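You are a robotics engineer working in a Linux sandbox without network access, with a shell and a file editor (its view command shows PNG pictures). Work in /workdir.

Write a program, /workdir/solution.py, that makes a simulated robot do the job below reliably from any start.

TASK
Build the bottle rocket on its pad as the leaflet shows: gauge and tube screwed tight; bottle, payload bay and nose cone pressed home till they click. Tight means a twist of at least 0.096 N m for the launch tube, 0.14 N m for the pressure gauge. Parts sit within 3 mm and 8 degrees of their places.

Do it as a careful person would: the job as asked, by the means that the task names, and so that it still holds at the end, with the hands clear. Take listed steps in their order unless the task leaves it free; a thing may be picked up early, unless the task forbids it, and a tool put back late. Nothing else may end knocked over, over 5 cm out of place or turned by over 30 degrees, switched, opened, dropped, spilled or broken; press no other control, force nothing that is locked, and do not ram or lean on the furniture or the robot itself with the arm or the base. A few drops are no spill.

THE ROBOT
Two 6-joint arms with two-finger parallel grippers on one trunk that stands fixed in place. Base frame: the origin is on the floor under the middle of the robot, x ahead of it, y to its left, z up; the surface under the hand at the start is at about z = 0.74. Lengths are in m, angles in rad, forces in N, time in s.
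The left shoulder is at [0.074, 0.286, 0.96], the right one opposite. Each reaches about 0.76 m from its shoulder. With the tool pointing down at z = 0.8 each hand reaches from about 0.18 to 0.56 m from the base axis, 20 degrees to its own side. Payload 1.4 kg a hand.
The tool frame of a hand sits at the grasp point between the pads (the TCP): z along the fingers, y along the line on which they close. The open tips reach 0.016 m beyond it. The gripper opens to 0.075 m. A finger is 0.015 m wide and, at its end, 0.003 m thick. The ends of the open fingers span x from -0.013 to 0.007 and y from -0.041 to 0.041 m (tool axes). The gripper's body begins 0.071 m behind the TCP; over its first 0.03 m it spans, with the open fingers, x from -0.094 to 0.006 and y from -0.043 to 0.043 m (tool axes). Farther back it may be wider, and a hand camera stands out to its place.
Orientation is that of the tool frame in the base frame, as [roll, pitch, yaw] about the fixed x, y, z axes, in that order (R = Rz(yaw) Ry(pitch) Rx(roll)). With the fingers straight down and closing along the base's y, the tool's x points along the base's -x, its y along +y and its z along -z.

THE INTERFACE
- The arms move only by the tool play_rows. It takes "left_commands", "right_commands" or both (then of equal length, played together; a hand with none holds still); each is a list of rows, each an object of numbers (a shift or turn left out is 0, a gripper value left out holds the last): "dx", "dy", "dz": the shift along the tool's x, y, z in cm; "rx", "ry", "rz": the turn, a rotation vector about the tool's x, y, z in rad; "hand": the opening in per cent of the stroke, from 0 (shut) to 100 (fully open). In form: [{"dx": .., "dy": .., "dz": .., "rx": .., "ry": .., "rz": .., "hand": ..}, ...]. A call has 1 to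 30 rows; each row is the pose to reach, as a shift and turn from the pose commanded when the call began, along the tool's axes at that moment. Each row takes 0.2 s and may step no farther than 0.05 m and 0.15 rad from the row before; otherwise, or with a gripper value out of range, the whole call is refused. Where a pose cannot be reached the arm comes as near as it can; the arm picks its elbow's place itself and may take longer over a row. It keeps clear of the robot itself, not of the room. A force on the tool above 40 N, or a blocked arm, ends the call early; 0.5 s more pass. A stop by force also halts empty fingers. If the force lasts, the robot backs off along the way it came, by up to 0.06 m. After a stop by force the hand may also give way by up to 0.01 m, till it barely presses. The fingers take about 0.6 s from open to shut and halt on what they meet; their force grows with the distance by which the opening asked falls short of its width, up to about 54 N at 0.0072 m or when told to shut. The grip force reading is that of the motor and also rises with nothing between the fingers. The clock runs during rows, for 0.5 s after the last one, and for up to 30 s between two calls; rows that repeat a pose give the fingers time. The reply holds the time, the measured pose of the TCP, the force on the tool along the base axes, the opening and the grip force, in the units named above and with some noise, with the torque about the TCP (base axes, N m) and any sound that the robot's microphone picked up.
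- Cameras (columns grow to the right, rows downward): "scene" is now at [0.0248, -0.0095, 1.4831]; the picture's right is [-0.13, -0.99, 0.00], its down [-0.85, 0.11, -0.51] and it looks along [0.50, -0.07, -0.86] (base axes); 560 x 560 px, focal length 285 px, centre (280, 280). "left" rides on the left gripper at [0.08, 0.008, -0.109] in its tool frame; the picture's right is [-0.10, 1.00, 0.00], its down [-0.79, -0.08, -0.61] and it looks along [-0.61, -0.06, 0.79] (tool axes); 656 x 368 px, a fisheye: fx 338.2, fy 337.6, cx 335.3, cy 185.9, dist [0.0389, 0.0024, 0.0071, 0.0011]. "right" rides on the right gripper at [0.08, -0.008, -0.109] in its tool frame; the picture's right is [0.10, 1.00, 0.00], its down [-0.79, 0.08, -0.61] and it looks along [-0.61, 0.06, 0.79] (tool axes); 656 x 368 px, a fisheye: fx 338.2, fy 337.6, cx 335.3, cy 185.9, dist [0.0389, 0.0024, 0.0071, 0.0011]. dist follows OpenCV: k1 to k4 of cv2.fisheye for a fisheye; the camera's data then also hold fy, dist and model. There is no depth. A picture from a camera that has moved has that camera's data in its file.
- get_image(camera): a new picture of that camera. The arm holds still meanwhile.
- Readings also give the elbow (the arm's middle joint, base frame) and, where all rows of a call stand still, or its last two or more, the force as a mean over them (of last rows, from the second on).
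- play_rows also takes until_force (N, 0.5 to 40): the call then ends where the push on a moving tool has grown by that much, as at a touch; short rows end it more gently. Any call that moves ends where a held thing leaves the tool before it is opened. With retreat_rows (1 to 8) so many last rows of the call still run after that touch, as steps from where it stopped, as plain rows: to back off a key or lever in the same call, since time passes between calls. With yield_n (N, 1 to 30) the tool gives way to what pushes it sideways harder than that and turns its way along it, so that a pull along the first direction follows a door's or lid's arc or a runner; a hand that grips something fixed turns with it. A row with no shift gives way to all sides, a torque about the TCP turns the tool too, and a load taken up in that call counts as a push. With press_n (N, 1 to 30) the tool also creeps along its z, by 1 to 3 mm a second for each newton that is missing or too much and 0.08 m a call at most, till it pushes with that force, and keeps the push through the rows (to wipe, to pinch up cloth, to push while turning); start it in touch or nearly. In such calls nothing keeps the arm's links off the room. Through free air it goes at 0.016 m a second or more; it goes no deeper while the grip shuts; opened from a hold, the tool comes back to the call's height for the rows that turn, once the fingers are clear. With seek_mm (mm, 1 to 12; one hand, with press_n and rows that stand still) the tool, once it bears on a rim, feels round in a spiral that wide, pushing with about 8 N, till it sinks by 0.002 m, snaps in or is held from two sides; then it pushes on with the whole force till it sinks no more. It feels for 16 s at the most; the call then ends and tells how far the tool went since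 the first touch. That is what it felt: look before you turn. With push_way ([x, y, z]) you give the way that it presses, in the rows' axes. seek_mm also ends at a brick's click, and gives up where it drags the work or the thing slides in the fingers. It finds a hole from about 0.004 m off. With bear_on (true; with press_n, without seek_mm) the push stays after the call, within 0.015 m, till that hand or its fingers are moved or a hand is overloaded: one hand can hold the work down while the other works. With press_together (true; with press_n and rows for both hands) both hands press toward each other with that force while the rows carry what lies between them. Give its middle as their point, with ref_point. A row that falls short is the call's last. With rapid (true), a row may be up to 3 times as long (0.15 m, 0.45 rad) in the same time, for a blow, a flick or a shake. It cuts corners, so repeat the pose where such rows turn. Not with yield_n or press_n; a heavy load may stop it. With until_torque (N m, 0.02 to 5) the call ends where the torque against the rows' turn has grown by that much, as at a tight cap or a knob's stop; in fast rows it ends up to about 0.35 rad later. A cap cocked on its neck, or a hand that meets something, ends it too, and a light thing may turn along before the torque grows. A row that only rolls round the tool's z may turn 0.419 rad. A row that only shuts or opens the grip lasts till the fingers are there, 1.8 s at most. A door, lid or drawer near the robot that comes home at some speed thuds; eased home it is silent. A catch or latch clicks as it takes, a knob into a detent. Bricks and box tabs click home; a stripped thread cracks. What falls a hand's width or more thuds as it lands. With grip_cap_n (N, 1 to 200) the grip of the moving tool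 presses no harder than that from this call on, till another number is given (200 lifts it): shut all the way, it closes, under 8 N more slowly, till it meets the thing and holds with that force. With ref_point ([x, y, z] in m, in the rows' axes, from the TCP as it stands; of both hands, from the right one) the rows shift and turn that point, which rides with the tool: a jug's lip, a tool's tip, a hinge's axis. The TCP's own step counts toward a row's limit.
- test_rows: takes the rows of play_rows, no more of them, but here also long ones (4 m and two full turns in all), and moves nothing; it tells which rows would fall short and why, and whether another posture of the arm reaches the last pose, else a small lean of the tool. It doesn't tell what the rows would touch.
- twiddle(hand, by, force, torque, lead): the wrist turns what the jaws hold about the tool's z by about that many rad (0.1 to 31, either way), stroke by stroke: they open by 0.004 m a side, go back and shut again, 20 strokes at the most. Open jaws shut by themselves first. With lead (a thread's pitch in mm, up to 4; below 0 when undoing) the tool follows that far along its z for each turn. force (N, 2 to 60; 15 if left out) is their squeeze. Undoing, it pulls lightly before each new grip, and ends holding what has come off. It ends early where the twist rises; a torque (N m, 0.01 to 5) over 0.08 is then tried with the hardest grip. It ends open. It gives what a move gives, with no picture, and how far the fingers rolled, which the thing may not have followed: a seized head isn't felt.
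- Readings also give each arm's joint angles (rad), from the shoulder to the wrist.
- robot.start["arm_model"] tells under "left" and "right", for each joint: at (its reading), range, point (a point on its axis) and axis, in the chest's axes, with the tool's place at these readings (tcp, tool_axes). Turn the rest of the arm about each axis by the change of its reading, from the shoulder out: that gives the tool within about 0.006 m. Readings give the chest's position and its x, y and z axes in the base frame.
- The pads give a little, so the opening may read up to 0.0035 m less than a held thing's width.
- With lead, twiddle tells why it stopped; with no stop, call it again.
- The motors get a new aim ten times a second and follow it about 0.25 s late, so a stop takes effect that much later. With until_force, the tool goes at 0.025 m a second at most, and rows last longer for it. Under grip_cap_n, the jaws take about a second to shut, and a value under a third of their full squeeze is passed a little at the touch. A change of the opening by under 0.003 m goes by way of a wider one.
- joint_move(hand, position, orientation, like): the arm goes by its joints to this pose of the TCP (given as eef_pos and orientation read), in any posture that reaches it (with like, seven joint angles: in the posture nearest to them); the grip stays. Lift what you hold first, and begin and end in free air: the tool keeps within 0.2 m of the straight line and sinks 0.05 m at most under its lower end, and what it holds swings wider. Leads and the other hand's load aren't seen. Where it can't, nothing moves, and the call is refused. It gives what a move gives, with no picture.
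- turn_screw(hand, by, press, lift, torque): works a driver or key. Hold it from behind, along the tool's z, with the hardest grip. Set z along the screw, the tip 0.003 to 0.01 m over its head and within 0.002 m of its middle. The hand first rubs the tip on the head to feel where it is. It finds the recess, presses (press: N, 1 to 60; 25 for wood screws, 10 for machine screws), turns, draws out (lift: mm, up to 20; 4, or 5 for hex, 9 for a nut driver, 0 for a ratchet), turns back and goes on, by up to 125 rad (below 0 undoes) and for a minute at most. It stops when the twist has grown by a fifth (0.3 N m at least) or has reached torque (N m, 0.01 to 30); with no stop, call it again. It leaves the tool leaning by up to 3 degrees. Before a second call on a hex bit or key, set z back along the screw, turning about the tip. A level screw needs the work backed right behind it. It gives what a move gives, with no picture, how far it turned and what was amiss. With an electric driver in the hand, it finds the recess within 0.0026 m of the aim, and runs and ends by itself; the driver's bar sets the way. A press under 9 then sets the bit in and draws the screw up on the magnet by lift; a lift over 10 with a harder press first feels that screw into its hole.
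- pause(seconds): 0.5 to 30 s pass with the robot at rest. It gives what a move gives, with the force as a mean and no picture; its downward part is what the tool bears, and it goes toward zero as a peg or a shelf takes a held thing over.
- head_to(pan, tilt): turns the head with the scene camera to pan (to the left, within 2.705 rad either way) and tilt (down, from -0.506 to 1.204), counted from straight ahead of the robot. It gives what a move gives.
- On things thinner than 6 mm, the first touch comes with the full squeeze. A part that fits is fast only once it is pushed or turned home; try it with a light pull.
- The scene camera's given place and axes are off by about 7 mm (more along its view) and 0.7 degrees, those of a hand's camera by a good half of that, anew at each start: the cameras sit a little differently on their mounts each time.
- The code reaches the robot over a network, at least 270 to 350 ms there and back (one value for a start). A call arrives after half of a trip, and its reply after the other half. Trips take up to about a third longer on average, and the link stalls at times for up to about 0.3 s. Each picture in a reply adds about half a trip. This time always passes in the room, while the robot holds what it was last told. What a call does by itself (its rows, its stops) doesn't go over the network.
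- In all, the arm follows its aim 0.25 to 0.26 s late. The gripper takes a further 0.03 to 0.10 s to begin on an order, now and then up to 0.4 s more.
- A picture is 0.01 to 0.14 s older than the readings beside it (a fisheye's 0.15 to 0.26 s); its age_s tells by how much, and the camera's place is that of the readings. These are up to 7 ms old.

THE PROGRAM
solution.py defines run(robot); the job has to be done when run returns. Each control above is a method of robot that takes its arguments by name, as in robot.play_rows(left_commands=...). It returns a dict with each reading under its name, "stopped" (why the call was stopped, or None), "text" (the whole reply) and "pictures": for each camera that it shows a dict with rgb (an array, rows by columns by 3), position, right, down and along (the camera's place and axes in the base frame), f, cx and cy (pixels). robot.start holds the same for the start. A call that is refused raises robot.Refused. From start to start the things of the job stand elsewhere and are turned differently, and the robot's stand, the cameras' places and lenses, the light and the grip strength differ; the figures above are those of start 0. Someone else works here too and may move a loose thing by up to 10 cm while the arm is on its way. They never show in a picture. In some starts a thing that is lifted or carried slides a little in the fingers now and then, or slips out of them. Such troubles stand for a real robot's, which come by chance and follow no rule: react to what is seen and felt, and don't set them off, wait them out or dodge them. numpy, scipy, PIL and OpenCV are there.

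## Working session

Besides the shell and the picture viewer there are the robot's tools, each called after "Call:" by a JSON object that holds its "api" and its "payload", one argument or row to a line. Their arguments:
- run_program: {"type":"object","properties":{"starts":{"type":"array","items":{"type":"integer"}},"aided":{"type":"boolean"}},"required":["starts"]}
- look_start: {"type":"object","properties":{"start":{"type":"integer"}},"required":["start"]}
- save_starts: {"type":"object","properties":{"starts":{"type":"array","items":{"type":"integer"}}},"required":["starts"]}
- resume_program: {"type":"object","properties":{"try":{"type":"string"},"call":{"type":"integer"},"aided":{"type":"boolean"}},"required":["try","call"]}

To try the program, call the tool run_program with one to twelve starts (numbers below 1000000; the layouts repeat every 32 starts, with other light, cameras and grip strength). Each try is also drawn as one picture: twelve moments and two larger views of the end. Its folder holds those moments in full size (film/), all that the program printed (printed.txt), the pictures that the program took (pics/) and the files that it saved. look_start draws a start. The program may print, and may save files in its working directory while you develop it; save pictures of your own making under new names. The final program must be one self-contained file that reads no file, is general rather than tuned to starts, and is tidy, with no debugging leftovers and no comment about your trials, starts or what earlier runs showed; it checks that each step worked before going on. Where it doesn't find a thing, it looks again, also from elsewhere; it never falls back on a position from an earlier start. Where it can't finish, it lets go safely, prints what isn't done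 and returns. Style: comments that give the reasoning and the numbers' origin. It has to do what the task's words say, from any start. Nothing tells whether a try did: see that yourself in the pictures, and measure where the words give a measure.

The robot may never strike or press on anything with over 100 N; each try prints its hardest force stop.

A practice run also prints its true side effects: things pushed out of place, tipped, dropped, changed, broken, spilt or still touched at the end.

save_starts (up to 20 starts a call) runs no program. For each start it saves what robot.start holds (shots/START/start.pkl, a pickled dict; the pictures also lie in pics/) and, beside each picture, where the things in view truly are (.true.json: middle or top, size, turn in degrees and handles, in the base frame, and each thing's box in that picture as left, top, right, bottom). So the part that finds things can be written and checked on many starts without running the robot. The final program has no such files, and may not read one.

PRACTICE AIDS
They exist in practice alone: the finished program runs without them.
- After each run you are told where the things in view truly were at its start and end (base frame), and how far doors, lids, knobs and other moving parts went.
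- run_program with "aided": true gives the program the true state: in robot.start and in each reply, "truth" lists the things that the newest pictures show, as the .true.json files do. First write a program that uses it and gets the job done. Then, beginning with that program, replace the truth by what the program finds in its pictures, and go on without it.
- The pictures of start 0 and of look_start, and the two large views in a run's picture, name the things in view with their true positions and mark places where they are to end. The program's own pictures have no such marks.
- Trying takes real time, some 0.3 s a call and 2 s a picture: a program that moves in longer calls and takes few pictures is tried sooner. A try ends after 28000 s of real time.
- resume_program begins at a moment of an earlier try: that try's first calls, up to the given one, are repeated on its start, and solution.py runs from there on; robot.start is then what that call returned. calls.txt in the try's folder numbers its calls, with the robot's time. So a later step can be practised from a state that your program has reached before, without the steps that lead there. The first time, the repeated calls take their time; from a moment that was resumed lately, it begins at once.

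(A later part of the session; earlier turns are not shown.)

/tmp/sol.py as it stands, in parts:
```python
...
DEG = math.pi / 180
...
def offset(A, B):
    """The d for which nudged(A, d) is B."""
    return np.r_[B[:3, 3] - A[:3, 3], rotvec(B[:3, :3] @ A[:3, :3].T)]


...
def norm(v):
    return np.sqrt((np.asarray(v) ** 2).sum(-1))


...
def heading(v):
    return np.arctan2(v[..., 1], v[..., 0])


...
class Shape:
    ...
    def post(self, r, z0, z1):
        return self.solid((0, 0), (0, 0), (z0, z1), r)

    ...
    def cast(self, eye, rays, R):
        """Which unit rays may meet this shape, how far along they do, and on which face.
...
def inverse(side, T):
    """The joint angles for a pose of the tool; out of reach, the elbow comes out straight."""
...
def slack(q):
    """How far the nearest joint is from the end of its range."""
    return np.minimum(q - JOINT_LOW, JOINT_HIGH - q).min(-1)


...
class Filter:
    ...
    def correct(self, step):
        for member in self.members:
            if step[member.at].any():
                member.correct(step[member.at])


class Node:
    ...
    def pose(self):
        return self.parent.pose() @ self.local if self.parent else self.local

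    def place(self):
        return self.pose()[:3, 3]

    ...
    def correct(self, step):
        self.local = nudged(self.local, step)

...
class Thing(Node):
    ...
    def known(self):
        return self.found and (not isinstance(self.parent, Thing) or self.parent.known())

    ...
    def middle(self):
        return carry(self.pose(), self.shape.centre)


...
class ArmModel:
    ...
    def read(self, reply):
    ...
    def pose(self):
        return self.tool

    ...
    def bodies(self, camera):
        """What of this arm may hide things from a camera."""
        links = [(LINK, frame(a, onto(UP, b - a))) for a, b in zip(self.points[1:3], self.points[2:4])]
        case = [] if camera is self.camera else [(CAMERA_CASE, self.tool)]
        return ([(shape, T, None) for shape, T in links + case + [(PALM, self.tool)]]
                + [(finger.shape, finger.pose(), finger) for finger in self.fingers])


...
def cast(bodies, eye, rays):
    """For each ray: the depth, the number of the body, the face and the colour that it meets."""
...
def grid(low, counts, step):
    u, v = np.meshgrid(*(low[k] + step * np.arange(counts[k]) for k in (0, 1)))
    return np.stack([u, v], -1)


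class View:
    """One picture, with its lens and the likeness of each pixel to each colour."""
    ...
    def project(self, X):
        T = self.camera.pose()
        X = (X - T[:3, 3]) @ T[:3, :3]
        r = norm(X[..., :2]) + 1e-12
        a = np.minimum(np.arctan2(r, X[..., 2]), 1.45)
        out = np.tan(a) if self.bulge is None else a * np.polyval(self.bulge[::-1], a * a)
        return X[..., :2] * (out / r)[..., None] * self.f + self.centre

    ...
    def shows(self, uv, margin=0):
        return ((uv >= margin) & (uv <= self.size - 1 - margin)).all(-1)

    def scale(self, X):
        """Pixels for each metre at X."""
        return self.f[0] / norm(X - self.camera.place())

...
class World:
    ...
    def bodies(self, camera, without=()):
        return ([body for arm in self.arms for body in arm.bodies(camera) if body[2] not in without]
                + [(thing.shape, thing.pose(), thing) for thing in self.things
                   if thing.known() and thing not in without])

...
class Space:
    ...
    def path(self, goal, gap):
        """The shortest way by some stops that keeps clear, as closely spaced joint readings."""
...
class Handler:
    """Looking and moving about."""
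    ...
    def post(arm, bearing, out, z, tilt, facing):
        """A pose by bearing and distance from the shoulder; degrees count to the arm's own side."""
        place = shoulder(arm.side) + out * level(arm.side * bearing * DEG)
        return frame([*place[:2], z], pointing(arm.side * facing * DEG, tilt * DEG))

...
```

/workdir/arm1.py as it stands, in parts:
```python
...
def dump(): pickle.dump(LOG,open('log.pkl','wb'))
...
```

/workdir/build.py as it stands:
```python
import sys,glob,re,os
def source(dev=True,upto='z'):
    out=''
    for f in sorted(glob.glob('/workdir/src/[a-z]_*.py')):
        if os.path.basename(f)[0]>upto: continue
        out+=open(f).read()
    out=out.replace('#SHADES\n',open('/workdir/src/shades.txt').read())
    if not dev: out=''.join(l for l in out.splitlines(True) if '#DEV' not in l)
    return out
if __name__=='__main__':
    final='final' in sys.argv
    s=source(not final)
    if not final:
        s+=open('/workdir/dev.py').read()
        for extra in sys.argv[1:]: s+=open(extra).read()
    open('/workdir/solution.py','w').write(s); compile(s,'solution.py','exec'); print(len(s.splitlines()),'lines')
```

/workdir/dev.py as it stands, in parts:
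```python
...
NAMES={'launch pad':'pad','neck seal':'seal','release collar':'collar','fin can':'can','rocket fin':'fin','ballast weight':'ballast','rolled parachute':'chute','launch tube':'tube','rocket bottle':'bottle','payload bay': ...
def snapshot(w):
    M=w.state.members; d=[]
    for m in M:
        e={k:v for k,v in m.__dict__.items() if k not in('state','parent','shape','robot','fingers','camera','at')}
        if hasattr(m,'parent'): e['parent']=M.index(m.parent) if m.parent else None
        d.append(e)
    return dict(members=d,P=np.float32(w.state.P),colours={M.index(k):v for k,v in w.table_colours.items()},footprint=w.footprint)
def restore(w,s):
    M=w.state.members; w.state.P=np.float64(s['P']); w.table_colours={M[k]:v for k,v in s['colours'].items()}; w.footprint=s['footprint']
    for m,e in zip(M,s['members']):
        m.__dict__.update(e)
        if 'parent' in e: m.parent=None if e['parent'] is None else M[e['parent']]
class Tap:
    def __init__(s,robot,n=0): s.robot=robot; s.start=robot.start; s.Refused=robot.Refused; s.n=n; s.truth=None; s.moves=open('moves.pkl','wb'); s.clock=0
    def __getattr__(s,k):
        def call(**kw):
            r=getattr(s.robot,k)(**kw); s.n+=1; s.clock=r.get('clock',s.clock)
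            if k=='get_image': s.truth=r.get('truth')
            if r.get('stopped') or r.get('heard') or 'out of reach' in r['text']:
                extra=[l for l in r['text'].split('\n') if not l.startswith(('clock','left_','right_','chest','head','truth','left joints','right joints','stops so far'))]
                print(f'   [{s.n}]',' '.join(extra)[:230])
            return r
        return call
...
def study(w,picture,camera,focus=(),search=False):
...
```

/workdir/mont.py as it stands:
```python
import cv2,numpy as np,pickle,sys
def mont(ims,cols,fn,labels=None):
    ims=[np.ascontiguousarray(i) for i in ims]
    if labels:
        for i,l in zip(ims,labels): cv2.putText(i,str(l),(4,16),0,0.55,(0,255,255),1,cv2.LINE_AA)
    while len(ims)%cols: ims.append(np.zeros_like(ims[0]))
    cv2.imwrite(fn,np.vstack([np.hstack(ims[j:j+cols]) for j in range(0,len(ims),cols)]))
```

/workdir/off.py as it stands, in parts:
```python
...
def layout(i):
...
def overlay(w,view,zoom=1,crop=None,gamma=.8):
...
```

Call:
{"api": "run_program", "payload": {
  "starts": [0,1,2],
  "aided": true
}}

```text
start 0: the program ran to its end; ended at 46 s after 25 calls; force stops 0; side effects: none; picture: runs/023_start0/film.png
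truly, at the start (base frame, m): launch pad middle [0.429, -0.077, 0.761], turned -82.0 degrees; neck seal middle [0.291, -0.08, 0.744], turned -3.0 degrees; release collar middle [0.281, 0.035, 0.763], turned -34.0 degrees; fin can middle [0.348, 0.272, 0.771], turned 133.0 degrees; rocket fin middle [0.381, -0.322, 0.778], turned -68.0 degrees; rocket fin middle [0.42, -0.307, 0.778], turned -68.0 degrees; rocket fin middle [0.459, -0.291, 0.778], turned -68.0 degrees; rocket fin middle [0.498, -0.276, 0.778], turned -68.0 degrees; ballast weight middle [0.294, -0.253, 0.749], turned -143.0 degrees; rolled parachute middle [0.301, -0.423, 0.757], turned 114.0 degrees; launch tube middle [0.534, 0.166, 0.793], turned -56.0 degrees; rocket bottle middle [0.66, -0.091, 0.809], turned -107.0 degrees; payload bay middle [0.585, -0.182, 0.756], turned 7.0 degrees; nose cone middle [0.641, -0.321, 0.786], turned 91.0 degrees; pressure gauge middle [0.64, 0.147, 0.754], turned 8.0 degrees; fin holder middle [0.439, -0.297, 0.747], turned -68.0 degrees
truly, at the end (base frame, m): launch pad middle [0.429, -0.077, 0.761], turned -82.0 degrees; neck seal middle [0.291, -0.08, 0.744], turned -3.0 degrees; release collar middle [0.281, 0.035, 0.763], turned -34.0 degrees; fin can middle [0.348, 0.272, 0.771], turned 133.0 degrees; rocket fin middle [0.381, -0.322, 0.778], turned -68.0 degrees; rocket fin middle [0.42, -0.307, 0.778], turned -68.0 degrees; rocket fin middle [0.459, -0.291, 0.778], turned -68.0 degrees; rocket fin middle [0.498, -0.276, 0.778], turned -68.0 degrees; ballast weight middle [0.294, -0.253, 0.749], turned -143.0 degrees; rolled parachute middle [0.301, -0.423, 0.757], turned 114.0 degrees; launch tube middle [0.534, 0.166, 0.793], turned -56.0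 degrees; rocket bottle middle [0.66, -0.091, 0.809], turned -107.0 degrees; payload bay middle [0.585, -0.182, 0.756], turned 7.0 degrees; nose cone middle [0.641, -0.321, 0.786], turned 91.0 degrees; pressure gauge middle [0.64, 0.147, 0.754], turned 8.0 degrees; fin holder middle [0.439, -0.297, 0.747], turned -68.0 degrees
[0] look l | pad 0.93 | leaflet 0.46 | rack 0.81 | stand 0.90 | can 0.99 | collar 0.76 | bay 0.53 | gauge 0.68 | chute 0.70 | ballast 0.71 | bottle 0.72
[0] look r | nose 0.65 | seal 0.84
[4] look scene
[6] look l
[8] look l
[10] look l
[12] look l
[14] look l
[17] look r
[19] look r
[21] look r
[23] look r
[25] look r
[25] clock 46 cpu 6 vision 5

start 1: the program ran to its end; ended at 38 s after 18 calls; force stops 0; side effects: none; picture: runs/023_start1/film.png
truly, at the start (base frame, m): launch pad middle [0.356, 0.011, 0.761], turned -7.0 degrees; neck seal middle [0.319, 0.14, 0.744], turned 143.0 degrees; release collar middle [0.312, 0.265, 0.763], turned -86.0 degrees; fin can middle [0.343, 0.421, 0.771], turned 103.0 degrees; rocket fin middle [0.256, -0.155, 0.778], turned -94.0 degrees; rocket fin middle [0.298, -0.158, 0.778], turned -94.0 degrees; rocket fin middle [0.34, -0.161, 0.778], turned -94.0 degrees; rocket fin middle [0.381, -0.164, 0.778], turned -94.0 degrees; ballast weight middle [0.204, -0.282, 0.749], turned -134.0 degrees; rolled parachute middle [0.184, -0.022, 0.757], turned -29.0 degrees; launch tube middle [0.497, 0.259, 0.793], turned -68.0 degrees; rocket bottle middle [0.599, 0.371, 0.809], turned 133.0 degrees; payload bay middle [0.461, -0.141, 0.756], turned 87.0 degrees; nose cone middle [0.343, -0.319, 0.786], turned -61.0 degrees; pressure gauge middle [0.452, 0.139, 0.754], turned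 -143.0 degrees; fin holder middle [0.319, -0.157, 0.747], turned -94.0 degrees
truly, at the end (base frame, m): launch pad middle [0.356, 0.011, 0.761], turned -7.0 degrees; neck seal middle [0.319, 0.14, 0.744], turned 143.0 degrees; release collar middle [0.312, 0.265, 0.763], turned -86.0 degrees; fin can middle [0.343, 0.421, 0.771], turned 103.0 degrees; rocket fin middle [0.256, -0.155, 0.778], turned -94.0 degrees; rocket fin middle [0.298, -0.158, 0.778], turned -94.0 degrees; rocket fin middle [0.34, -0.161, 0.778], turned -94.0 degrees; rocket fin middle [0.381, -0.164, 0.778], turned -94.0 degrees; ballast weight middle [0.204, -0.282, 0.749], turned -134.0 degrees; rolled parachute middle [0.184, -0.022, 0.757], turned -29.0 degrees; launch tube middle [0.497, 0.259, 0.793], turned -68.0 degrees; rocket bottle middle [0.599, 0.371, 0.809], turned 133.0 degrees; payload bay middle [0.461, -0.141, 0.756], turned 87.0 degrees; nose cone middle [0.343, -0.319, 0.786], turned -61.0 degrees; pressure gauge middle [0.452, 0.139, 0.754], turned -143.0 degrees; fin holder middle [0.319, -0.157, 0.747], turned -94.0 degrees
[0] look l | pad 0.94 | rack 0.84 | stand 0.87 | can 0.97 | collar 0.84 | nose 0.86 | bay 0.74 | gauge 0.70 | seal 0.62
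[0] look r | leaflet 0.42 | bottle 0.67
[4] look scene | ballast 0.58 e[ -43.2 -165.2    0. ] t0/0
[6] look l
[8] look l
[10] look l
[12] look l
[14] look l
[17] look r
   [18] right hand out of reach, approached as far as the arm can: row 8 (row 8: joint 4 at its end (1 is at the shoulder); short by 0.018 m and 0.087 rad)
Traceback (most recent call last):
  File "solution.py", line 1522, in run
    try: (STOP or Job.work)(job)
         ~~~~~~~~~~~~~~~~~~^^^^^
  File "solution.py", line 1451, in work
    self.survey()
    ~~~~~~~~~~~^^
  File "solution.py", line 1440, in survey
    self.travel(arm, self.post(arm, *post))
    ~~~~~~~~~~~^^^^^^^^^^^^^^^^^^^^^^^^^^^^
  File "solution.py", line 1408, in travel
    self.move(arm, T)
    ~~~~~~~~~^^^^^^^^
  File "solution.py", line 1416, in move
    raise Trouble(f'the {arm.name} arm was stopped: {arm.stopped}')
<run_path>.Trouble: the right arm was stopped: out of reach
[18] clock 38 cpu 5 vision 5

start 2: the program ran to its end; ended at 46 s after 25 calls; force stops 0; side effects: none; picture: runs/023_start2/film.png
truly, at the start (base frame, m): launch pad middle [0.405, 0.109, 0.761], turned -86.0 degrees; neck seal middle [0.453, 0.283, 0.744], turned -124.0 degrees; release collar middle [0.585, 0.324, 0.763], turned 147.0 degrees; fin can middle [0.264, 0.22, 0.771], turned -78.0 degrees; rocket fin middle [0.282, -0.104, 0.778], turned -88.0 degrees; rocket fin middle [0.324, -0.102, 0.778], turned -88.0 degrees; rocket fin middle [0.366, -0.101, 0.778], turned -88.0 degrees; rocket fin middle [0.408, -0.099, 0.778], turned -88.0 degrees; ballast weight middle [0.493, -0.09, 0.749], turned 115.0 degrees; rolled parachute middle [0.512, -0.229, 0.757], turned -77.0 degrees; launch tube middle [0.418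, 0.372, 0.793], turned -95.0 degrees; rocket bottle middle [0.325, 0.468, 0.809], turned -31.0 degrees; payload bay middle [0.269, 0.057, 0.756], turned -164.0 degrees; nose cone middle [0.579, 0.016, 0.786], turned -24.0 degrees; pressure gauge middle [0.546, 0.117, 0.754], turned 59.0 degrees; fin holder middle [0.345, -0.099, 0.747], turned -88.0 degrees
truly, at the end (base frame, m): launch pad middle [0.405, 0.109, 0.761], turned -86.0 degrees; neck seal middle [0.453, 0.283, 0.744], turned -124.0 degrees; release collar middle [0.585, 0.324, 0.763], turned 147.0 degrees; fin can middle [0.264, 0.22, 0.771], turned -78.0 degrees; rocket fin middle [0.282, -0.104, 0.778], turned -88.0 degrees; rocket fin middle [0.324, -0.102, 0.778], turned -88.0 degrees; rocket fin middle [0.366, -0.101, 0.778], turned -88.0 degrees; rocket fin middle [0.408, -0.099, 0.778], turned -88.0 degrees; ballast weight middle [0.493, -0.09, 0.749], turned 115.0 degrees; rolled parachute middle [0.512, -0.229, 0.757], turned -77.0 degrees; launch tube middle [0.418, 0.372, 0.793], turned -95.0 degrees; rocket bottle middle [0.325, 0.468, 0.809], turned -31.0 degrees; payload bay middle [0.269, 0.057, 0.756], turned -164.0 degrees; nose cone middle [0.579, 0.016, 0.786], turned -24.0 degrees; pressure gauge middle [0.546, 0.117, 0.754], turned 59.0 degrees; fin holder middle [0.345, -0.099, 0.747], turned -88.0 degrees
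[0] look l | pad 0.95 | leaflet 0.59 | rack 0.82 | stand 0.91 | can 0.80 | bay 0.93 | gauge 0.78 | chute 0.70 | seal 0.55 | ballast 0.72 | bottle 0.63
[0] look r | collar 0.96
[4] look scene | nose 0.78 e[0.2 3.  0.5] t0/0
[6] look l
[8] look l
[10] look l
[12] look l
[14] look l
[17] look r
[19] look r
[21] look r
[23] look r
[25] look r
[25] clock 46 cpu 6 vision 6
```

```bash
cd /workdir && export OMP_NUM_THREADS=1 OPENBLAS_NUM_THREADS=1 && python3 - <<'E'
exec(open('/workdir/off.py').read())
for i in (0,1,2):
    s=pickle.load(open(f'shots/{i}/start.pkl','rb'))
    print([ (j['at'],j['range']) for j in s['arm_model']['right']['joints']] if 'joints' in s['arm_model']['right'] else s['arm_model']['right'])
def loadall(fn):
    f=open(fn,'rb'); out=[]
    while True:
        try: out.append(pickle.load(f))
        except EOFError: return out
for i in (0,1):
  for m in loadall(f'runs/023_start{i}/moves.pkl'):
    print(m['n'],m['arm'],m['rows'],m['q'],inverse(1 if m['arm']=='left' else -1,m['cmd']),(offset(m['cmd'],m['read'])*[1e3,1e3,1e3,57,57,57]),m['stopped'])
E
cat runs/023_start1/calls.txt | tail -3 | cut -c1-1500
```

```text
{'at': [-0.06423, 0.14364, 0.0, 1.74044, 1.25454, 1.56434, -0.07016], 'range': [[-2.58309, 3.01942], [-1.53589, 2.05949], [0.0, 0.0], [0.03491, 3.05433], [-1.53589, 1.53589], [0.03491, 3.10669], [-2.05949, 2.05949]], 'point': [[0.06, -0.3, -0.0409], [0.08, -0.3013, 0.0], [0.08, -0.3013, 0.0], [0.1177, -0.3037, 0.2613], [0.3687, -0.3198, 0.2428], [0.4084, -0.3224, 0.169], [0.3691, -0.3196, 0.1335]], 'axis': [[0.0, 0.0, 1.0], [0.0642, 0.9979, 0.0], [0.0, 0.0, 0.0], [0.0642, 0.9979, 0.0], [0.0642, 0.9979, 0.0], [-0.9979, 0.0642, -0.003], [0.0034, 0.0063, -1.0]], 'slides': [False, False, False, False, False, False, False], 'tcp': [0.3255, -0.3191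, 0.0024], 'tool_axes': [[-1.0, -0.0059, -0.0034], [-0.0059, 1.0, 0.0062], [0.0034, 0.0063, -1.0]]}
{'at': [0.57404, 0.33406, 0.0, 1.50447, 1.32156, 1.56626, 0.56863], 'range': [[-2.58309, 3.01942], [-1.53589, 2.05949], [0.0, 0.0], [0.03491, 3.05433], [-1.53589, 1.53589], [0.03491, 3.10669], [-2.05949, 2.05949]], 'point': [[0.06, -0.3, -0.0409], [0.0768, -0.2891, 0.0], [0.0768, -0.2891, 0.0], [0.1495, -0.2421, 0.2494], [0.3612, -0.1052, 0.2425], [0.3932, -0.0845, 0.1678], [0.3594, -0.1062, 0.1332]], 'axis': [[0.0, 0.0, 1.0], [-0.5431, 0.8397, 0.0], [0.0, 0.0, 0.0], [-0.5431, 0.8397, 0.0], [-0.5431, 0.8397, 0.0], [-0.8396, -0.543, 0.0184], [-0.018, -0.0061, -0.9998]], 'slides': [False, False, False, False, False, False, False], 'tcp': [0.3131, -0.1072, 0.003], 'tool_axes': [[-0.9998, -0.0053, 0.018], [-0.0055, 1.0, -0.006], [-0.018, -0.0061, -0.9998]]}
{'at': [0.53145, 0.25552, 0.0, 1.6078, 1.2788, 1.56504, 0.52796], 'range': [[-2.58309, 3.01942], [-1.53589, 2.05949], [0.0, 0.0], [0.03491, 3.05433], [-1.53589, 1.53589], [0.03491, 3.10669], [-2.05949, 2.05949]], 'point': [[0.06, -0.3, -0.0409], [0.0772, -0.2898, 0.0], [0.0772, -0.2898, 0.0], [0.1348, -0.256, 0.2554], [0.3519, -0.1284, 0.2422], [0.3859, -0.1084, 0.1682], [0.3518, -0.1282, 0.1329]], 'axis': [[0.0, 0.0, 1.0], [-0.5068, 0.8621, 0.0], [0.0, 0.0, 0.0], [-0.5068, 0.8621, 0.0], [-0.5068, 0.8621, 0.0], [-0.8621, -0.5068, 0.0007], [-0.0035, 0.0047, -1.0]], 'slides': [False, False, False, False, False, False, False], 'tcp': [0.3073, -0.1278, 0.0021], 'tool_axes': [[-1.0, -0.0035, 0.0035], [-0.0035, 1.0, 0.0047], [-0.0035, 0.0047, -1.0]]}
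1 left 13 [ 1.11  0.03  1.69  1.25  1.58 -0.04] [ 1.12  0.01  1.7   1.25  1.59 -0.04] [ 1.4   1.06  0.05 -0.27  0.27  0.13] False
2 right 10 [-1.12 -0.    1.73  1.22  1.62  0.02] [-1.13 -0.01  1.73  1.21  1.62  0.01] [ 1.89  0.95 -1.09  0.56  0.29  0.35] False
5 left 14 [0.7  0.06 1.67 1.3  2.02 1.26] [0.7  0.06 1.67 1.3  2.02 1.26] [-1.5   2.13 -0.51  0.05  0.17  0.35] False
7 left 8 [-0.    0.32  1.49  1.5   1.62 -0.02] [-0.01  0.33  1.48  1.51  1.61 -0.03] [-0.26  1.44 -0.59 -0.17 -0.53 -0.13] False
9 left 5 [-0.09  0.01  1.67  1.03  1.57 -0.11] [-0.1   0.01  1.67  1.03  1.57 -0.12] [-0.52  1.65  0.05 -0.07  0.08 -0.09] False
11 left 6 [-0.76  0.24  1.45  1.3   1.56 -0.43] [-0.76  0.25  1.44  1.29  1.55 -0.43] [-4.01  0.99  3.39 -0.34  0.07 -0.2 ] False
13 left 4 [-0.6   0.43  1.33  1.03  1.68  0.15] [-0.6   0.44  1.32  1.04  1.68  0.15] [-1.38  0.91  0.03  0.11 -0.2   0.23] False
15 left 16 [ 1.12 -0.01  1.73  1.24  1.6  -0.04] [ 1.12 -0.01  1.72  1.25  1.6  -0.04] [-0.64 -0.48 -1.05  0.07  0.03 -0.04] False
16 right 14 [-0.7   0.02  1.71  1.26  1.19 -1.28] [-0.7   0.03  1.71  1.27  1.19 -1.28] [ 0.49 -0.3  -1.11 -0.14 -0.04 -0.08] False
18 right 7 [0.01 0.3  1.52 1.46 1.6  0.  ] [0.01 0.3  1.51 1.48 1.6  0.01] [ 1.09  0.37 -0.79  0.31 -0.56  0.19] False
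20 right 5 [ 0.1  -0.02  1.7   1.    1.64  0.09] [ 0.11 -0.02  1.7   1.    1.65  0.1 ] [-0.87  0.02 -0.03  0.32  0.4   0.23] False
22 right 6 [0.79 0.21 1.5  1.24 1.66 0.44] [0.78 0.22 1.48 1.26 1.66 0.43] [-4.04  1.04 -1.84  0.3   0.11  0.09] False
24 right 4 [ 0.62  0.4   1.37  0.99  1.54 -0.14] [ 0.61  0.41  1.36  0.99  1.53 -0.16] [-4.1   2.04  0.42 -0.13 -0.08 -0.18] False
1 left 11 [1.12 0.01 1.72 1.18 1.55 0.04] [ 1.11 -0.01  1.74  1.18  1.54  0.03] [ 0.34  4.23 -0.33 -0.34 -0.06  0.16] False
2 right 12 [-1.11  0.03  1.71  1.27  1.6   0.  ] [-1.11  0.03  1.71  1.28  1.6   0.  ] [ 0.68 -0.37 -0.58 -0.06  0.04 -0.06] False
5 left 14 [0.7  0.02 1.72 1.24 1.98 1.29] [0.7  0.02 1.72 1.24 1.98 1.3 ] [ 0.05  0.65  1.08  0.11 -0.06  0.3 ] False
7 left 7 [-0.02  0.3   1.54  1.43  1.56 -0.01] [-0.02  0.29  1.54  1.44  1.56 -0.01] [ 1.79 -1.91 -1.66 -0.16 -0.25 -0.09] False
9 left 5 [-0.11 -0.03  1.73  0.96  1.53 -0.08] [-0.11 -0.03  1.73  0.96  1.52 -0.09] [ 0.52 -0.15 -0.96 -0.09  0.22 -0.26] False
11 left 6 [-0.78  0.21  1.51  1.21  1.5  -0.42] [-0.78  0.21  1.51  1.22  1.5  -0.42] [ 0.24 -1.77 -0.21 -0.25 -0.1  -0.22] False
13 left 4 [-0.62  0.4   1.39  0.96  1.63  0.17] [-0.62  0.4   1.39  0.96  1.63  0.17] [ 0.04  1.5  -0.31  0.21  0.23  0.15] False
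15 left 16 [ 1.12 -0.01  1.74  1.18  1.55  0.  ] [ 1.12 -0.02  1.75  1.18  1.55  0.  ] [ 3.11  2.86  0.45  0.12 -0.15 -0.31] False
16 right 14 [-0.67  0.09  1.66  1.31  1.18 -1.32] [-0.68  0.09  1.65  1.32  1.17 -1.32] [ 0.64 -0.7  -1.07 -0.44 -0.2  -0.14] False
18 right 8 [-0.06  0.32  1.49  1.53  1.52 -0.18] [ 0.02  0.36  1.45  1.56  1.57 -0.04] [ -0.88 -17.37   1.58   4.22  -2.7    3.03] out of reach
16 34.4 s play_rows
17 34.8 s get_image
18 37.7 s play_rows
```

```bash
cd /workdir && export OMP_NUM_THREADS=1 OPENBLAS_NUM_THREADS=1 && cat >> off.py <<'E'
_d=open('/workdir/dev.py').read()
exec(_d[_d.index('def snapshot'):_d.index('class Tap')]); exec(_d[_d.index('def loadall'):_d.index('CPU=[0]')])
from PIL import Image
class FakeRobot:
    def __init__(s,i=0): s.start=pickle.load(open(f'/workdir/shots/{i}/start.pkl','rb'))
def rundir(r):
    return glob.glob(f'/workdir/runs/{r}')[0] if '_' in str(r) else sorted(glob.glob(f'/workdir/runs/{int(r):03d}_*'))[0]
def newworld():
    r=FakeRobot(); return World(r.start,functools.partial(Arm,r))
def picture(d,l,w):
    cam=w.state.members[l['camera']]; name='scene' if cam is w.head_camera else cam.parent.name
    return dict(l['pic'],rgb=np.array(Image.open(f"{d}/pics/{l['n']:03d}_{name}.png").convert('RGB'))),cam
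def replay(d,l,w=None):
    """restore the world before a logged look, and redo it"""
    w=w or newworld(); restore(w,l['world']); p,cam=picture(d,l,w); M=w.state.members
    return w,w.study(p,cam,[M[k] for k in l['focus']],l['search'])
def rerun(d,upto=10**9,each=None):
    """redo all logged looks with the present code (survey only: no re-parenting)"""
    L=loadall(d+'/looks.pkl'); w=newworld(); restore(w,L[0]['world']); M=w.state.members
    for l in L:
        if l['n']>upto: break
        for a in w.arms:
            e=l['world']['members'][M.index(a)]; T=e['reading']
            a.read({f'{a.name}_eef_pos':T[:3,3],f'{a.name}_orientation':Rotation.from_matrix(T[:3,:3]).as_euler('xyz'),f'{a.name}_finger_gap':e['gap'],f'{a.name}_wrist_force':e['force'],f'{a.name}_moment':e['moment']})
        w.head.local=l['world']['members'][M.index(w.head)]['local']
        p,cam=picture(d,l,w); v=w.study(p,cam,[M[k] for k in l['focus']],l['search'])
        if each: each(w,v,l)
    return w
def errors(w,i):
    L=layout(i); out={}
    for k,T in L.items():
        t=w.parts[k]
        out[k]=(t.place()-T[:3,3])*1e3 if t.known() else None
    return out
E
cat > t.py <<'E'
exec(open('/workdir/off.py').read())
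for i in (0,1,2):
    d=rundir(f'023_start{i}'); ims=[]
    w=rerun(d,each=lambda w,v,l: ims.append(overlay(w,v)))
    print(i,{k:(None if e is None else np.round(e,1).tolist()) for k,e in errors(w,i).items()})
    print('  leaflet',w.parts['leaflet'].found,w.parts['leaflet'].place(),heading(w.parts['leaflet'].pose()[:3,0])/DEG)
    if i==1: cv2.imwrite('v/a.png',np.vstack([np.hstack([cv2.resize(x,(656,368)) for x in ims[k:k+2]]) for k in (0,2,4,6)]))
E
python3 t.py
```

```text
Traceback (most recent call last):
  File "/workdir/t.py", line 4, in <module>
    w=rerun(d,each=lambda w,v,l: ims.append(overlay(w,v)))
  File "<string>", line 59, in rerun
  File "<string>", line 45, in picture
FileNotFoundError: [Errno 2] No such file or directory: '/workdir/runs/023_start0/pics/004_scene.png'
```

View /workdir/v/a.png

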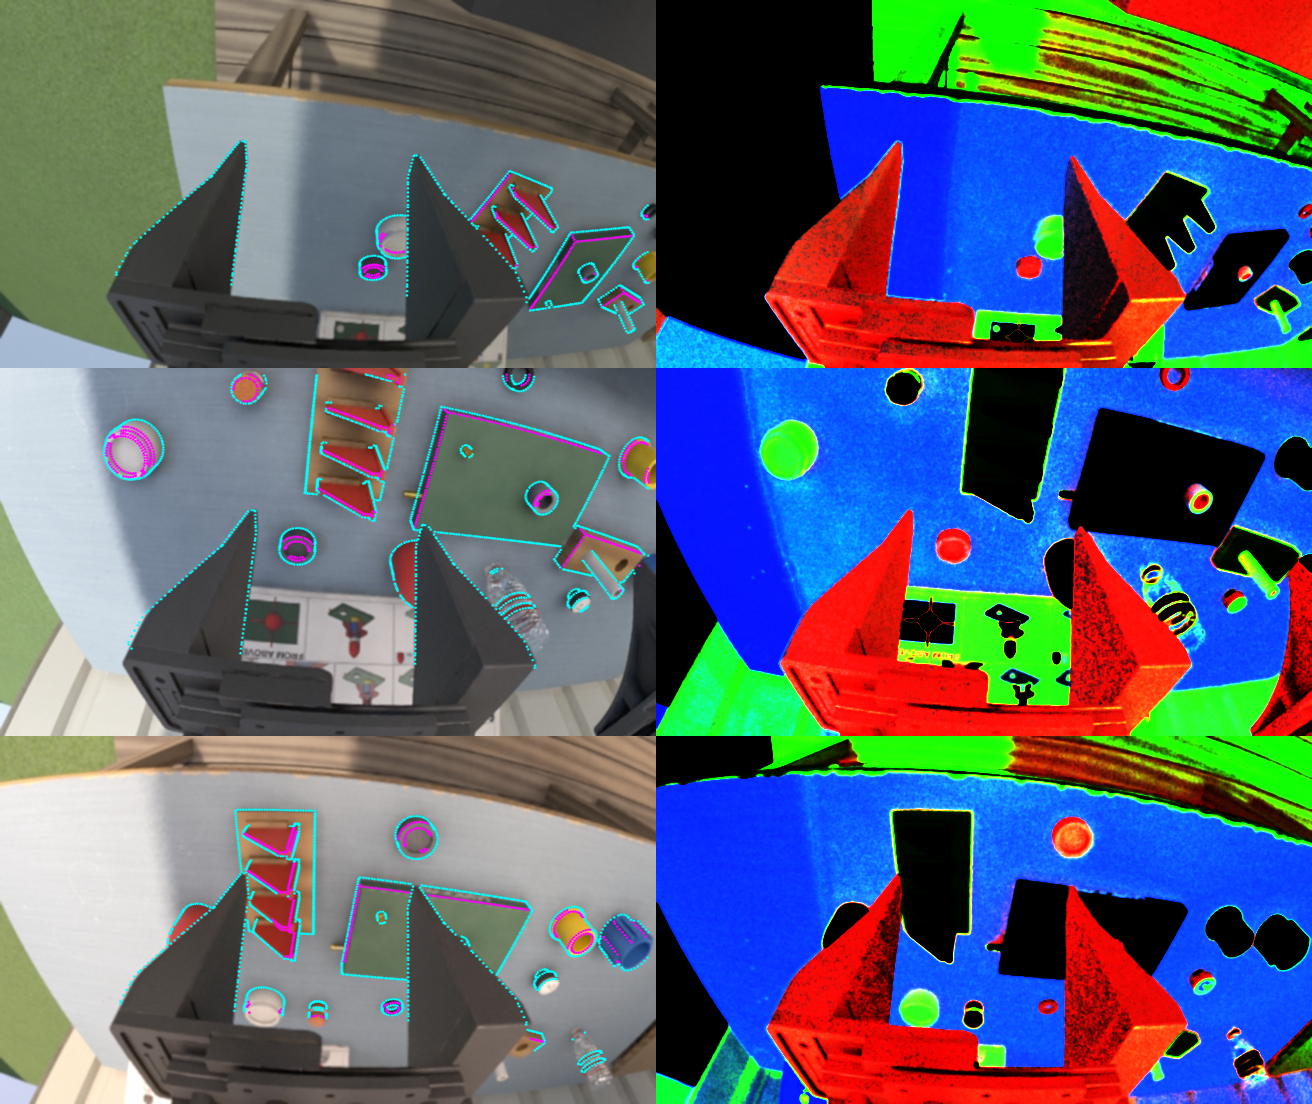

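```bash
cd /workdir && ls runs/023_start0/pics | head -50; cat runs/023_start0/calls.txt | head -8; du -sh runs/023_start0
```

```text
000_left.json
000_left.png
000_right.json
000_right.png
000_scene.json
000_scene.png
005_scene.json
005_scene.png
007_left.json
007_left.png
010_left.json
010_left.png
012_left.json
012_left.png
015_left.json
015_left.png
017_left.json
017_left.png
021_right.json
021_right.png
024_right.json
024_right.png
026_right.json
026_right.png
029_right.json
029_right.png
031_right.json
031_right.png
1 5.7 s play_rows
2 8.5 s play_rows
3 9.9 s head_to
4 10.3 s get_image
5 14.4 s play_rows
6 14.8 s get_image
7 18.0 s play_rows
8 18.3 s get_image
9.5M	runs/023_start0
```

```bash
cd /workdir && export OMP_NUM_THREADS=1 OPENBLAS_NUM_THREADS=1 && python3 - <<'E'
s=open('off.py').read()
s=s.replace('''    return dict(l['pic'],rgb=np.array(Image.open(f"{d}/pics/{l['n']:03d}_{name}.png").convert('RGB'))),cam''','''    return dict(l['pic'],rgb=np.array(Image.open(picfiles(d).get(l['n'],f"{d}/pics/000_{name}.png")).convert('RGB'))),cam
@functools.lru_cache(None)
def picfiles(d):
    calls=[int(x.split()[0]) for x in open(d+'/calls.txt') if 'get_image' in x]
    fs=sorted((f for f in glob.glob(d+'/pics/*.png') if not os.path.basename(f).startswith('000')),key=lambda f:int(os.path.basename(f).split('_')[0]))
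    return dict(zip(calls[::-1],fs[::-1]))''')
open('off.py','w').write(s)
E
python3 t.py
```

```text
0 {'pad': [-1.0, 5.3, 0.1], 'seal': [-2.1, 4.3, -0.0], 'collar': [-3.3, 5.2, 0.0], 'can': [-3.3, 7.1, -0.0], 'ballast': [-2.1, 2.9, -0.0], 'chute': [-1.6, 2.3, -0.0], 'tube': [-2.2, 7.4, 0.3], 'bottle': [5.8, 3.9, 0.1], 'bay': [385.5, 602.8, 29.5], 'nose': [0.7, 4.6, -0.0], 'gauge': [-1.8, 7.9, -0.0], 'rack': [-0.9, 3.9, -0.0], 'stand': [-2.6, 7.5, -0.0]}
  leaflet True [0.95 0.62 0.74] -76.58122265109367
1 {'pad': [2.3, 1.3, 0.0], 'seal': [-113.5, -443.8, -0.0], 'collar': [-0.5, 4.5, 0.0], 'can': [-0.5, 5.6, -0.0], 'ballast': [-78.1, -157.6, 0.0], 'chute': None, 'tube': [1.9, 5.3, 0.2], 'bottle': [6.7, 11.1, 0.0], 'bay': [4.8, -0.4, 0.0], 'nose': [5.2, -2.0, 0.0], 'gauge': [2.1, 3.5, -0.0], 'rack': [3.0, -0.6, -0.0], 'stand': [1.3, 5.7, -0.0]}
  leaflet True [1.   0.89 0.74] -125.60675437542035
2 {'pad': [2.3, -1.2, 0.1], 'seal': [-5.8, -2.4, -0.0], 'collar': [4.1, 1.0, -0.0], 'can': [1.2, -0.8, -0.0], 'ballast': [3.3, -2.8, -0.0], 'chute': [3.3, -4.3, -0.0], 'tube': [2.3, 0.8, 0.3], 'bottle': [2.8, 5.6, 0.0], 'bay': [1.6, -2.4, -0.0], 'nose': [3.4, -2.1, -0.0], 'gauge': [3.8, -2.1, -0.0], 'rack': [2.0, -3.4, -0.0], 'stand': [2.4, 0.7, -0.0]}
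  leaflet True [0.92 0.73 0.74] -64.74621414557609
```

View /workdir/v/a.png

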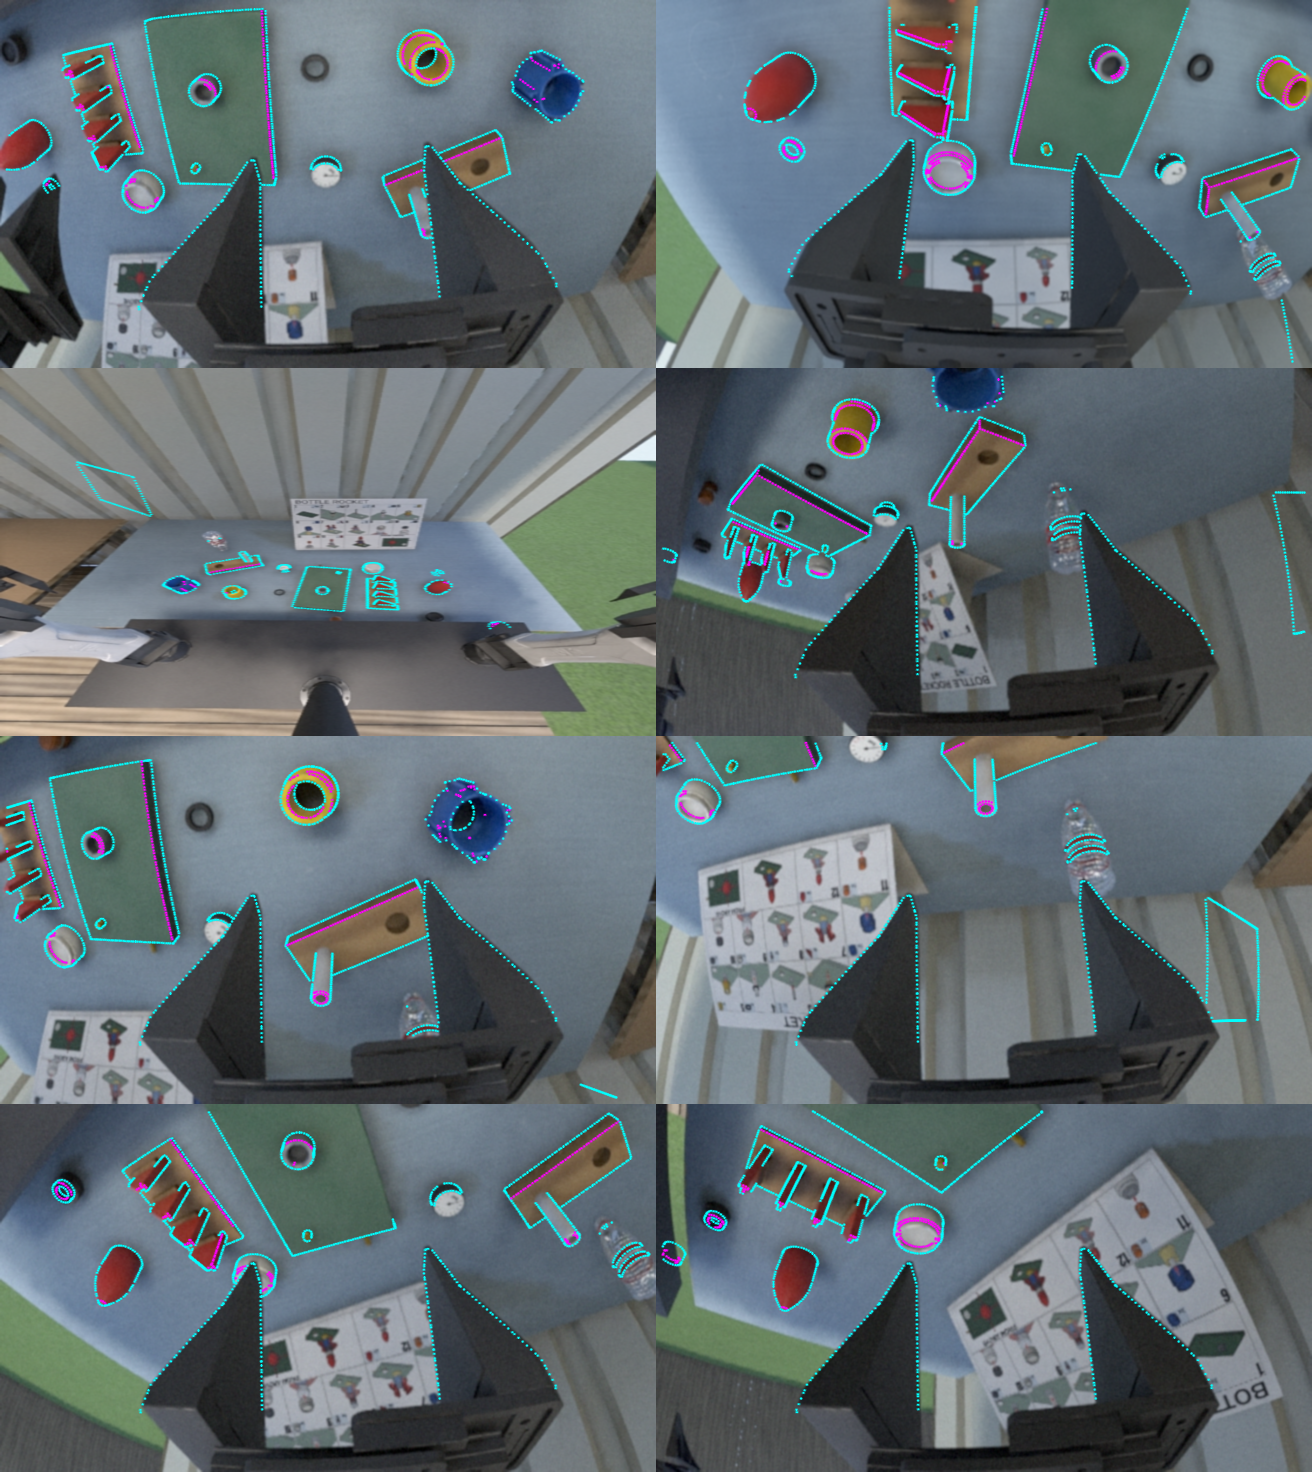

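```bash
cd /workdir && export OMP_NUM_THREADS=1 OPENBLAS_NUM_THREADS=1 && cat > t.py <<'E'
exec(open('/workdir/off.py').read())
ims=[]
for i in (0,1,2):
    d=rundir(f'023_start{i}')
    def each(w,v,l):
        b=w.parts['bottle']
        if not b.found: return
        X=b.middle(); uv=v.project(X); r=int(v.scale(X)*.08)
        if v.shows(uv,r*.6) and v.scale(X)>650 and v.cast(w.bodies(v.camera,[b]),uv[None])[1][0]<0:
            u,vv=uv.astype(int); im=np.pad(np.uint8(np.clip(v.rgb*1.5,0,255))[:,:,::-1],((200,200),(200,200),(0,0)))[vv+200-r:vv+200+r,u+200-r:u+200+r]
            ims.append(cv2.resize(im,(330,330),interpolation=cv2.INTER_CUBIC))
    w=rerun(d,each=each)
print(len(ims)); ims=(ims+[ims[0]*0]*12)[:12]
cv2.imwrite('v/a.png',np.vstack([np.hstack(ims[k:k+4]) for k in (0,4,8)]))
E
python3 t.py
```

```text
6
```

View /workdir/v/a.png

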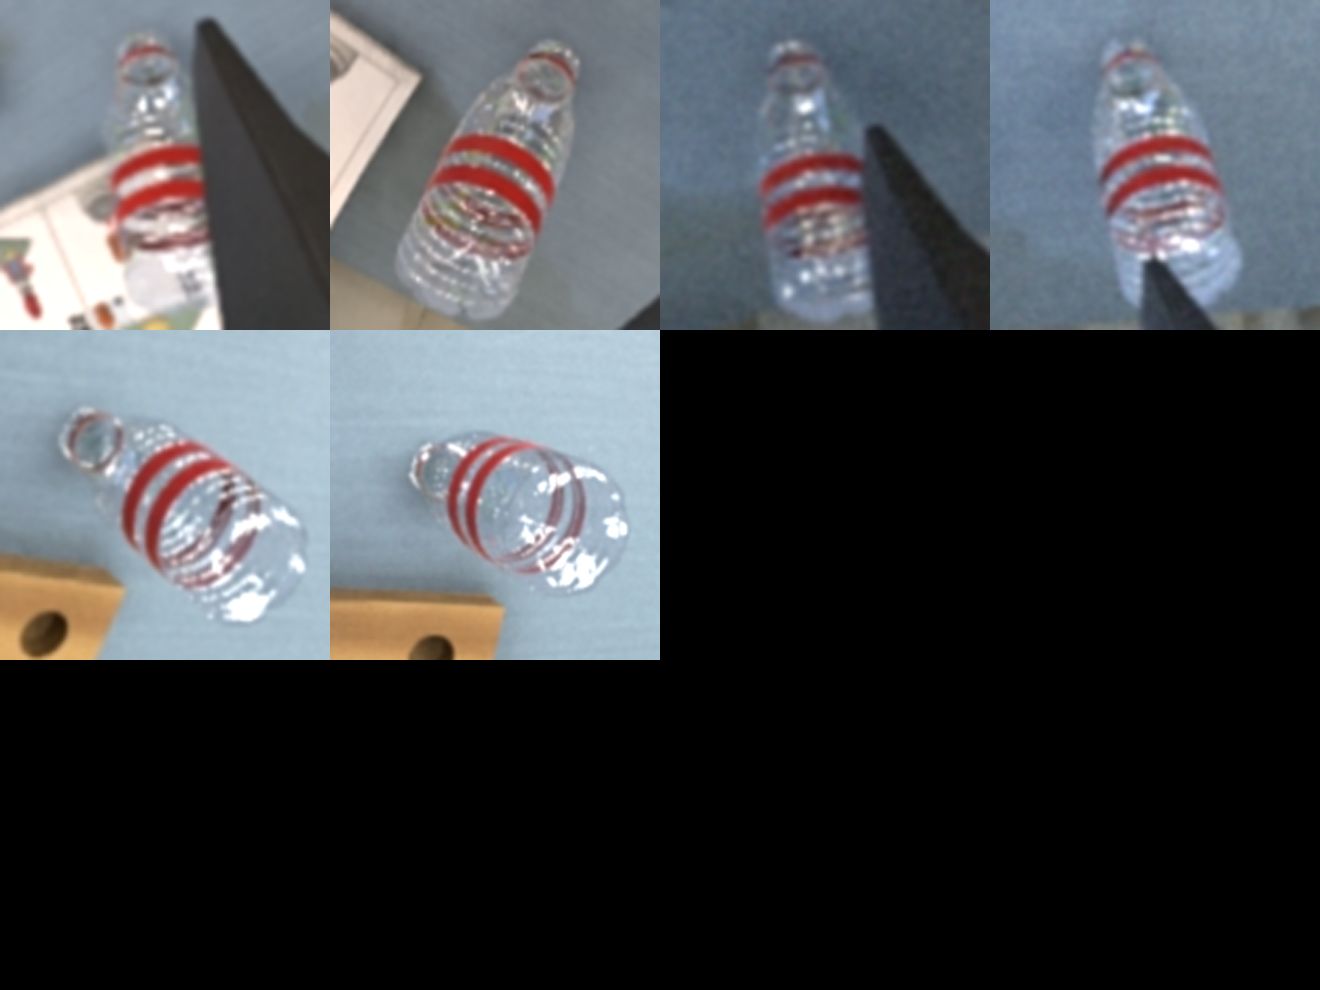

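```bash
cd /workdir && export OMP_NUM_THREADS=1 OPENBLAS_NUM_THREADS=1 && cat > t.py <<'E'
exec(open('/workdir/off.py').read())
w=newworld(); a=w.arms[0]; s=FakeRobot().start; v=View(s['pictures']['left'],a.camera)
xy=grid((.17,-.15),(14,16),.048).reshape(-1,2); X=np.c_[xy,np.full(len(xy),.755)]
C=[]
for b in range(-60,61,15):
  for out in (.2,.26,.32,.38,.44):
    for z in (.97,1.02):
      for tilt in (-10,0,10,20,30):
        for rel in (-75,-50,-25,0,25,50):
            T=Handler.post(a,b,out,z,tilt,b+rel); q=inverse(1,T)
            if slack(q)<.13 or T[0,3]>.47: continue
            a.q=q; a.correct(0); uv=v.project(X); vis=v.shows(uv,25)&(((X-a.camera.place())@a.camera.pose()[:3,2])>0)
            d,who,_,_=v.cast(a.bodies(a.camera),uv); vis&=who<0
            C.append(((b,out,z,tilt,b+rel),vis*np.clip((v.scale(X)-500)/500,0,1),q))
print(len(C)); got=np.zeros(len(X)); Q=[]
for k in range(6):
    c=max(C,key=lambda c:(1-np.exp(-(got+c[1]))).sum()+ (8*min([norm(c[2]-q) for q in Q]) if Q else 0)); got+=c[1]; Q.append(c[2]); print(c[0],c[2],(1-np.exp(-got)).mean())
print(np.round(got.reshape(16,14).T[::-1,::-1],1))
E
python3 t.py
```

```text
1509
(-15, 0.32, 0.97, 0, 10) [-0.21  0.34  1.46  1.34  1.57 -0.38] 0.19257439115296843
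(15, 0.38, 0.97, 0, -60) [0.15 0.48 1.27 1.39 1.57 1.2 ] 0.3300456316615545
(-45, 0.2, 0.97, 0, 5) [-0.64 -0.16  2.01  1.29  1.57 -0.73] 0.4459153180305537
(-30, 0.44, 0.97, 10, -55) [-0.54  0.73  0.85  1.4   1.64  0.42] 0.5339838571651178
(45, 0.2, 0.97, 0, 20) [ 0.71 -0.12  1.98  1.28  1.57  0.36] 0.5943238188910307
(0, 0.38, 0.97, 10, -25) [-0.02  0.43  1.33  1.23  1.64  0.42] 0.6594590131986146
[[0.2 0.5 0.5 0.5 0.5 0.3 0.3 0.7 0.6 0.6 0.4 0.4 0.3 0.  0.  0. ]
 [0.2 0.7 0.7 0.7 0.9 0.5 0.2 0.9 0.9 0.9 0.7 0.5 0.4 0.  0.  0.2]
 [0.8 0.9 0.9 0.9 1.1 1.1 0.7 1.2 1.2 1.3 0.9 0.7 0.4 0.1 0.4 0.3]
 [0.4 1.1 1.1 1.2 1.4 1.4 0.9 0.9 1.9 1.7 1.2 1.  0.8 0.7 0.6 0.4]
 [0.8 0.9 1.5 1.5 1.4 1.1 1.8 1.7 1.7 2.3 1.6 1.4 1.  1.  0.8 0.6]
 [0.4 0.5 2.2 1.9 1.6 2.1 2.2 2.3 2.1 1.9 1.4 2.1 1.6 1.2 1.  0.7]
 [0.6 0.8 0.8 1.8 1.5 1.7 2.9 2.7 2.5 2.3 2.9 2.5 1.8 1.4 1.1 1. ]
 [0.8 1.  1.1 2.  1.6 1.6 3.3 3.2 2.9 2.6 2.3 2.5 1.8 1.5 1.5 1.1]
 [1.  1.2 1.3 1.5 2.1 2.2 2.2 2.6 2.7 2.5 2.2 1.4 2.  2.  1.6 1.3]
 [1.1 1.3 1.6 1.8 2.2 3.  2.3 2.8 2.7 2.8 2.5 1.3 2.6 2.1 1.7 1.4]
 [0.9 1.5 1.8 1.3 1.3 2.2 2.1 2.  1.8 1.6 2.1 1.5 1.9 1.6 1.3 0.9]
 [0.8 1.2 1.3 1.4 1.5 2.3 2.3 2.1 2.  1.8 1.6 1.5 1.3 1.4 1.1 0.9]
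 [0.8 1.3 1.4 1.6 1.7 2.4 2.3 1.5 1.4 1.3 1.2 1.1 0.9 1.4 1.1 0.9]
 [0.9 1.  0.5 0.6 0.7 0.6 0.5 0.5 0.4 0.3 0.2 0.2 0.1 1.3 1.1 0.9]]
```

```bash
cd /workdir && export OMP_NUM_THREADS=1 OPENBLAS_NUM_THREADS=1 && cat > t.py <<'E'
exec(open('/workdir/off.py').read())
d=rundir('023_start1'); V={}
def each(w,v,l): V[l['n']]=(v,w.arms[0].q.copy())
w=rerun(d,each=each)
ims=[]
for n,c in ((6,(230,150,430,350)),(10,(0,60,300,360)),(14,(290,20,656,368))):
    v=V[n][0]; im=np.uint8(np.clip(v.rgb*1.4,0,255))[c[1]:c[3],c[0]:c[2],::-1]; z=600/im.shape[0]
    im=cv2.resize(im,None,fx=z,fy=z,interpolation=cv2.INTER_CUBIC); print(n,c,z,im.shape); ims.append(im[:600])
cv2.imwrite('v/a.png',np.hstack(ims))
pickle.dump((snapshot(w),{n:q for n,(v,q) in V.items()}),open('/tmp/w.pkl','wb'))
E
python3 t.py
```

```text
6 (230, 150, 430, 350) 3.0 (600, 600, 3)
10 (0, 60, 300, 360) 2.0 (600, 600, 3)
14 (290, 20, 656, 368) 1.7241379310344827 (600, 631, 3)
```

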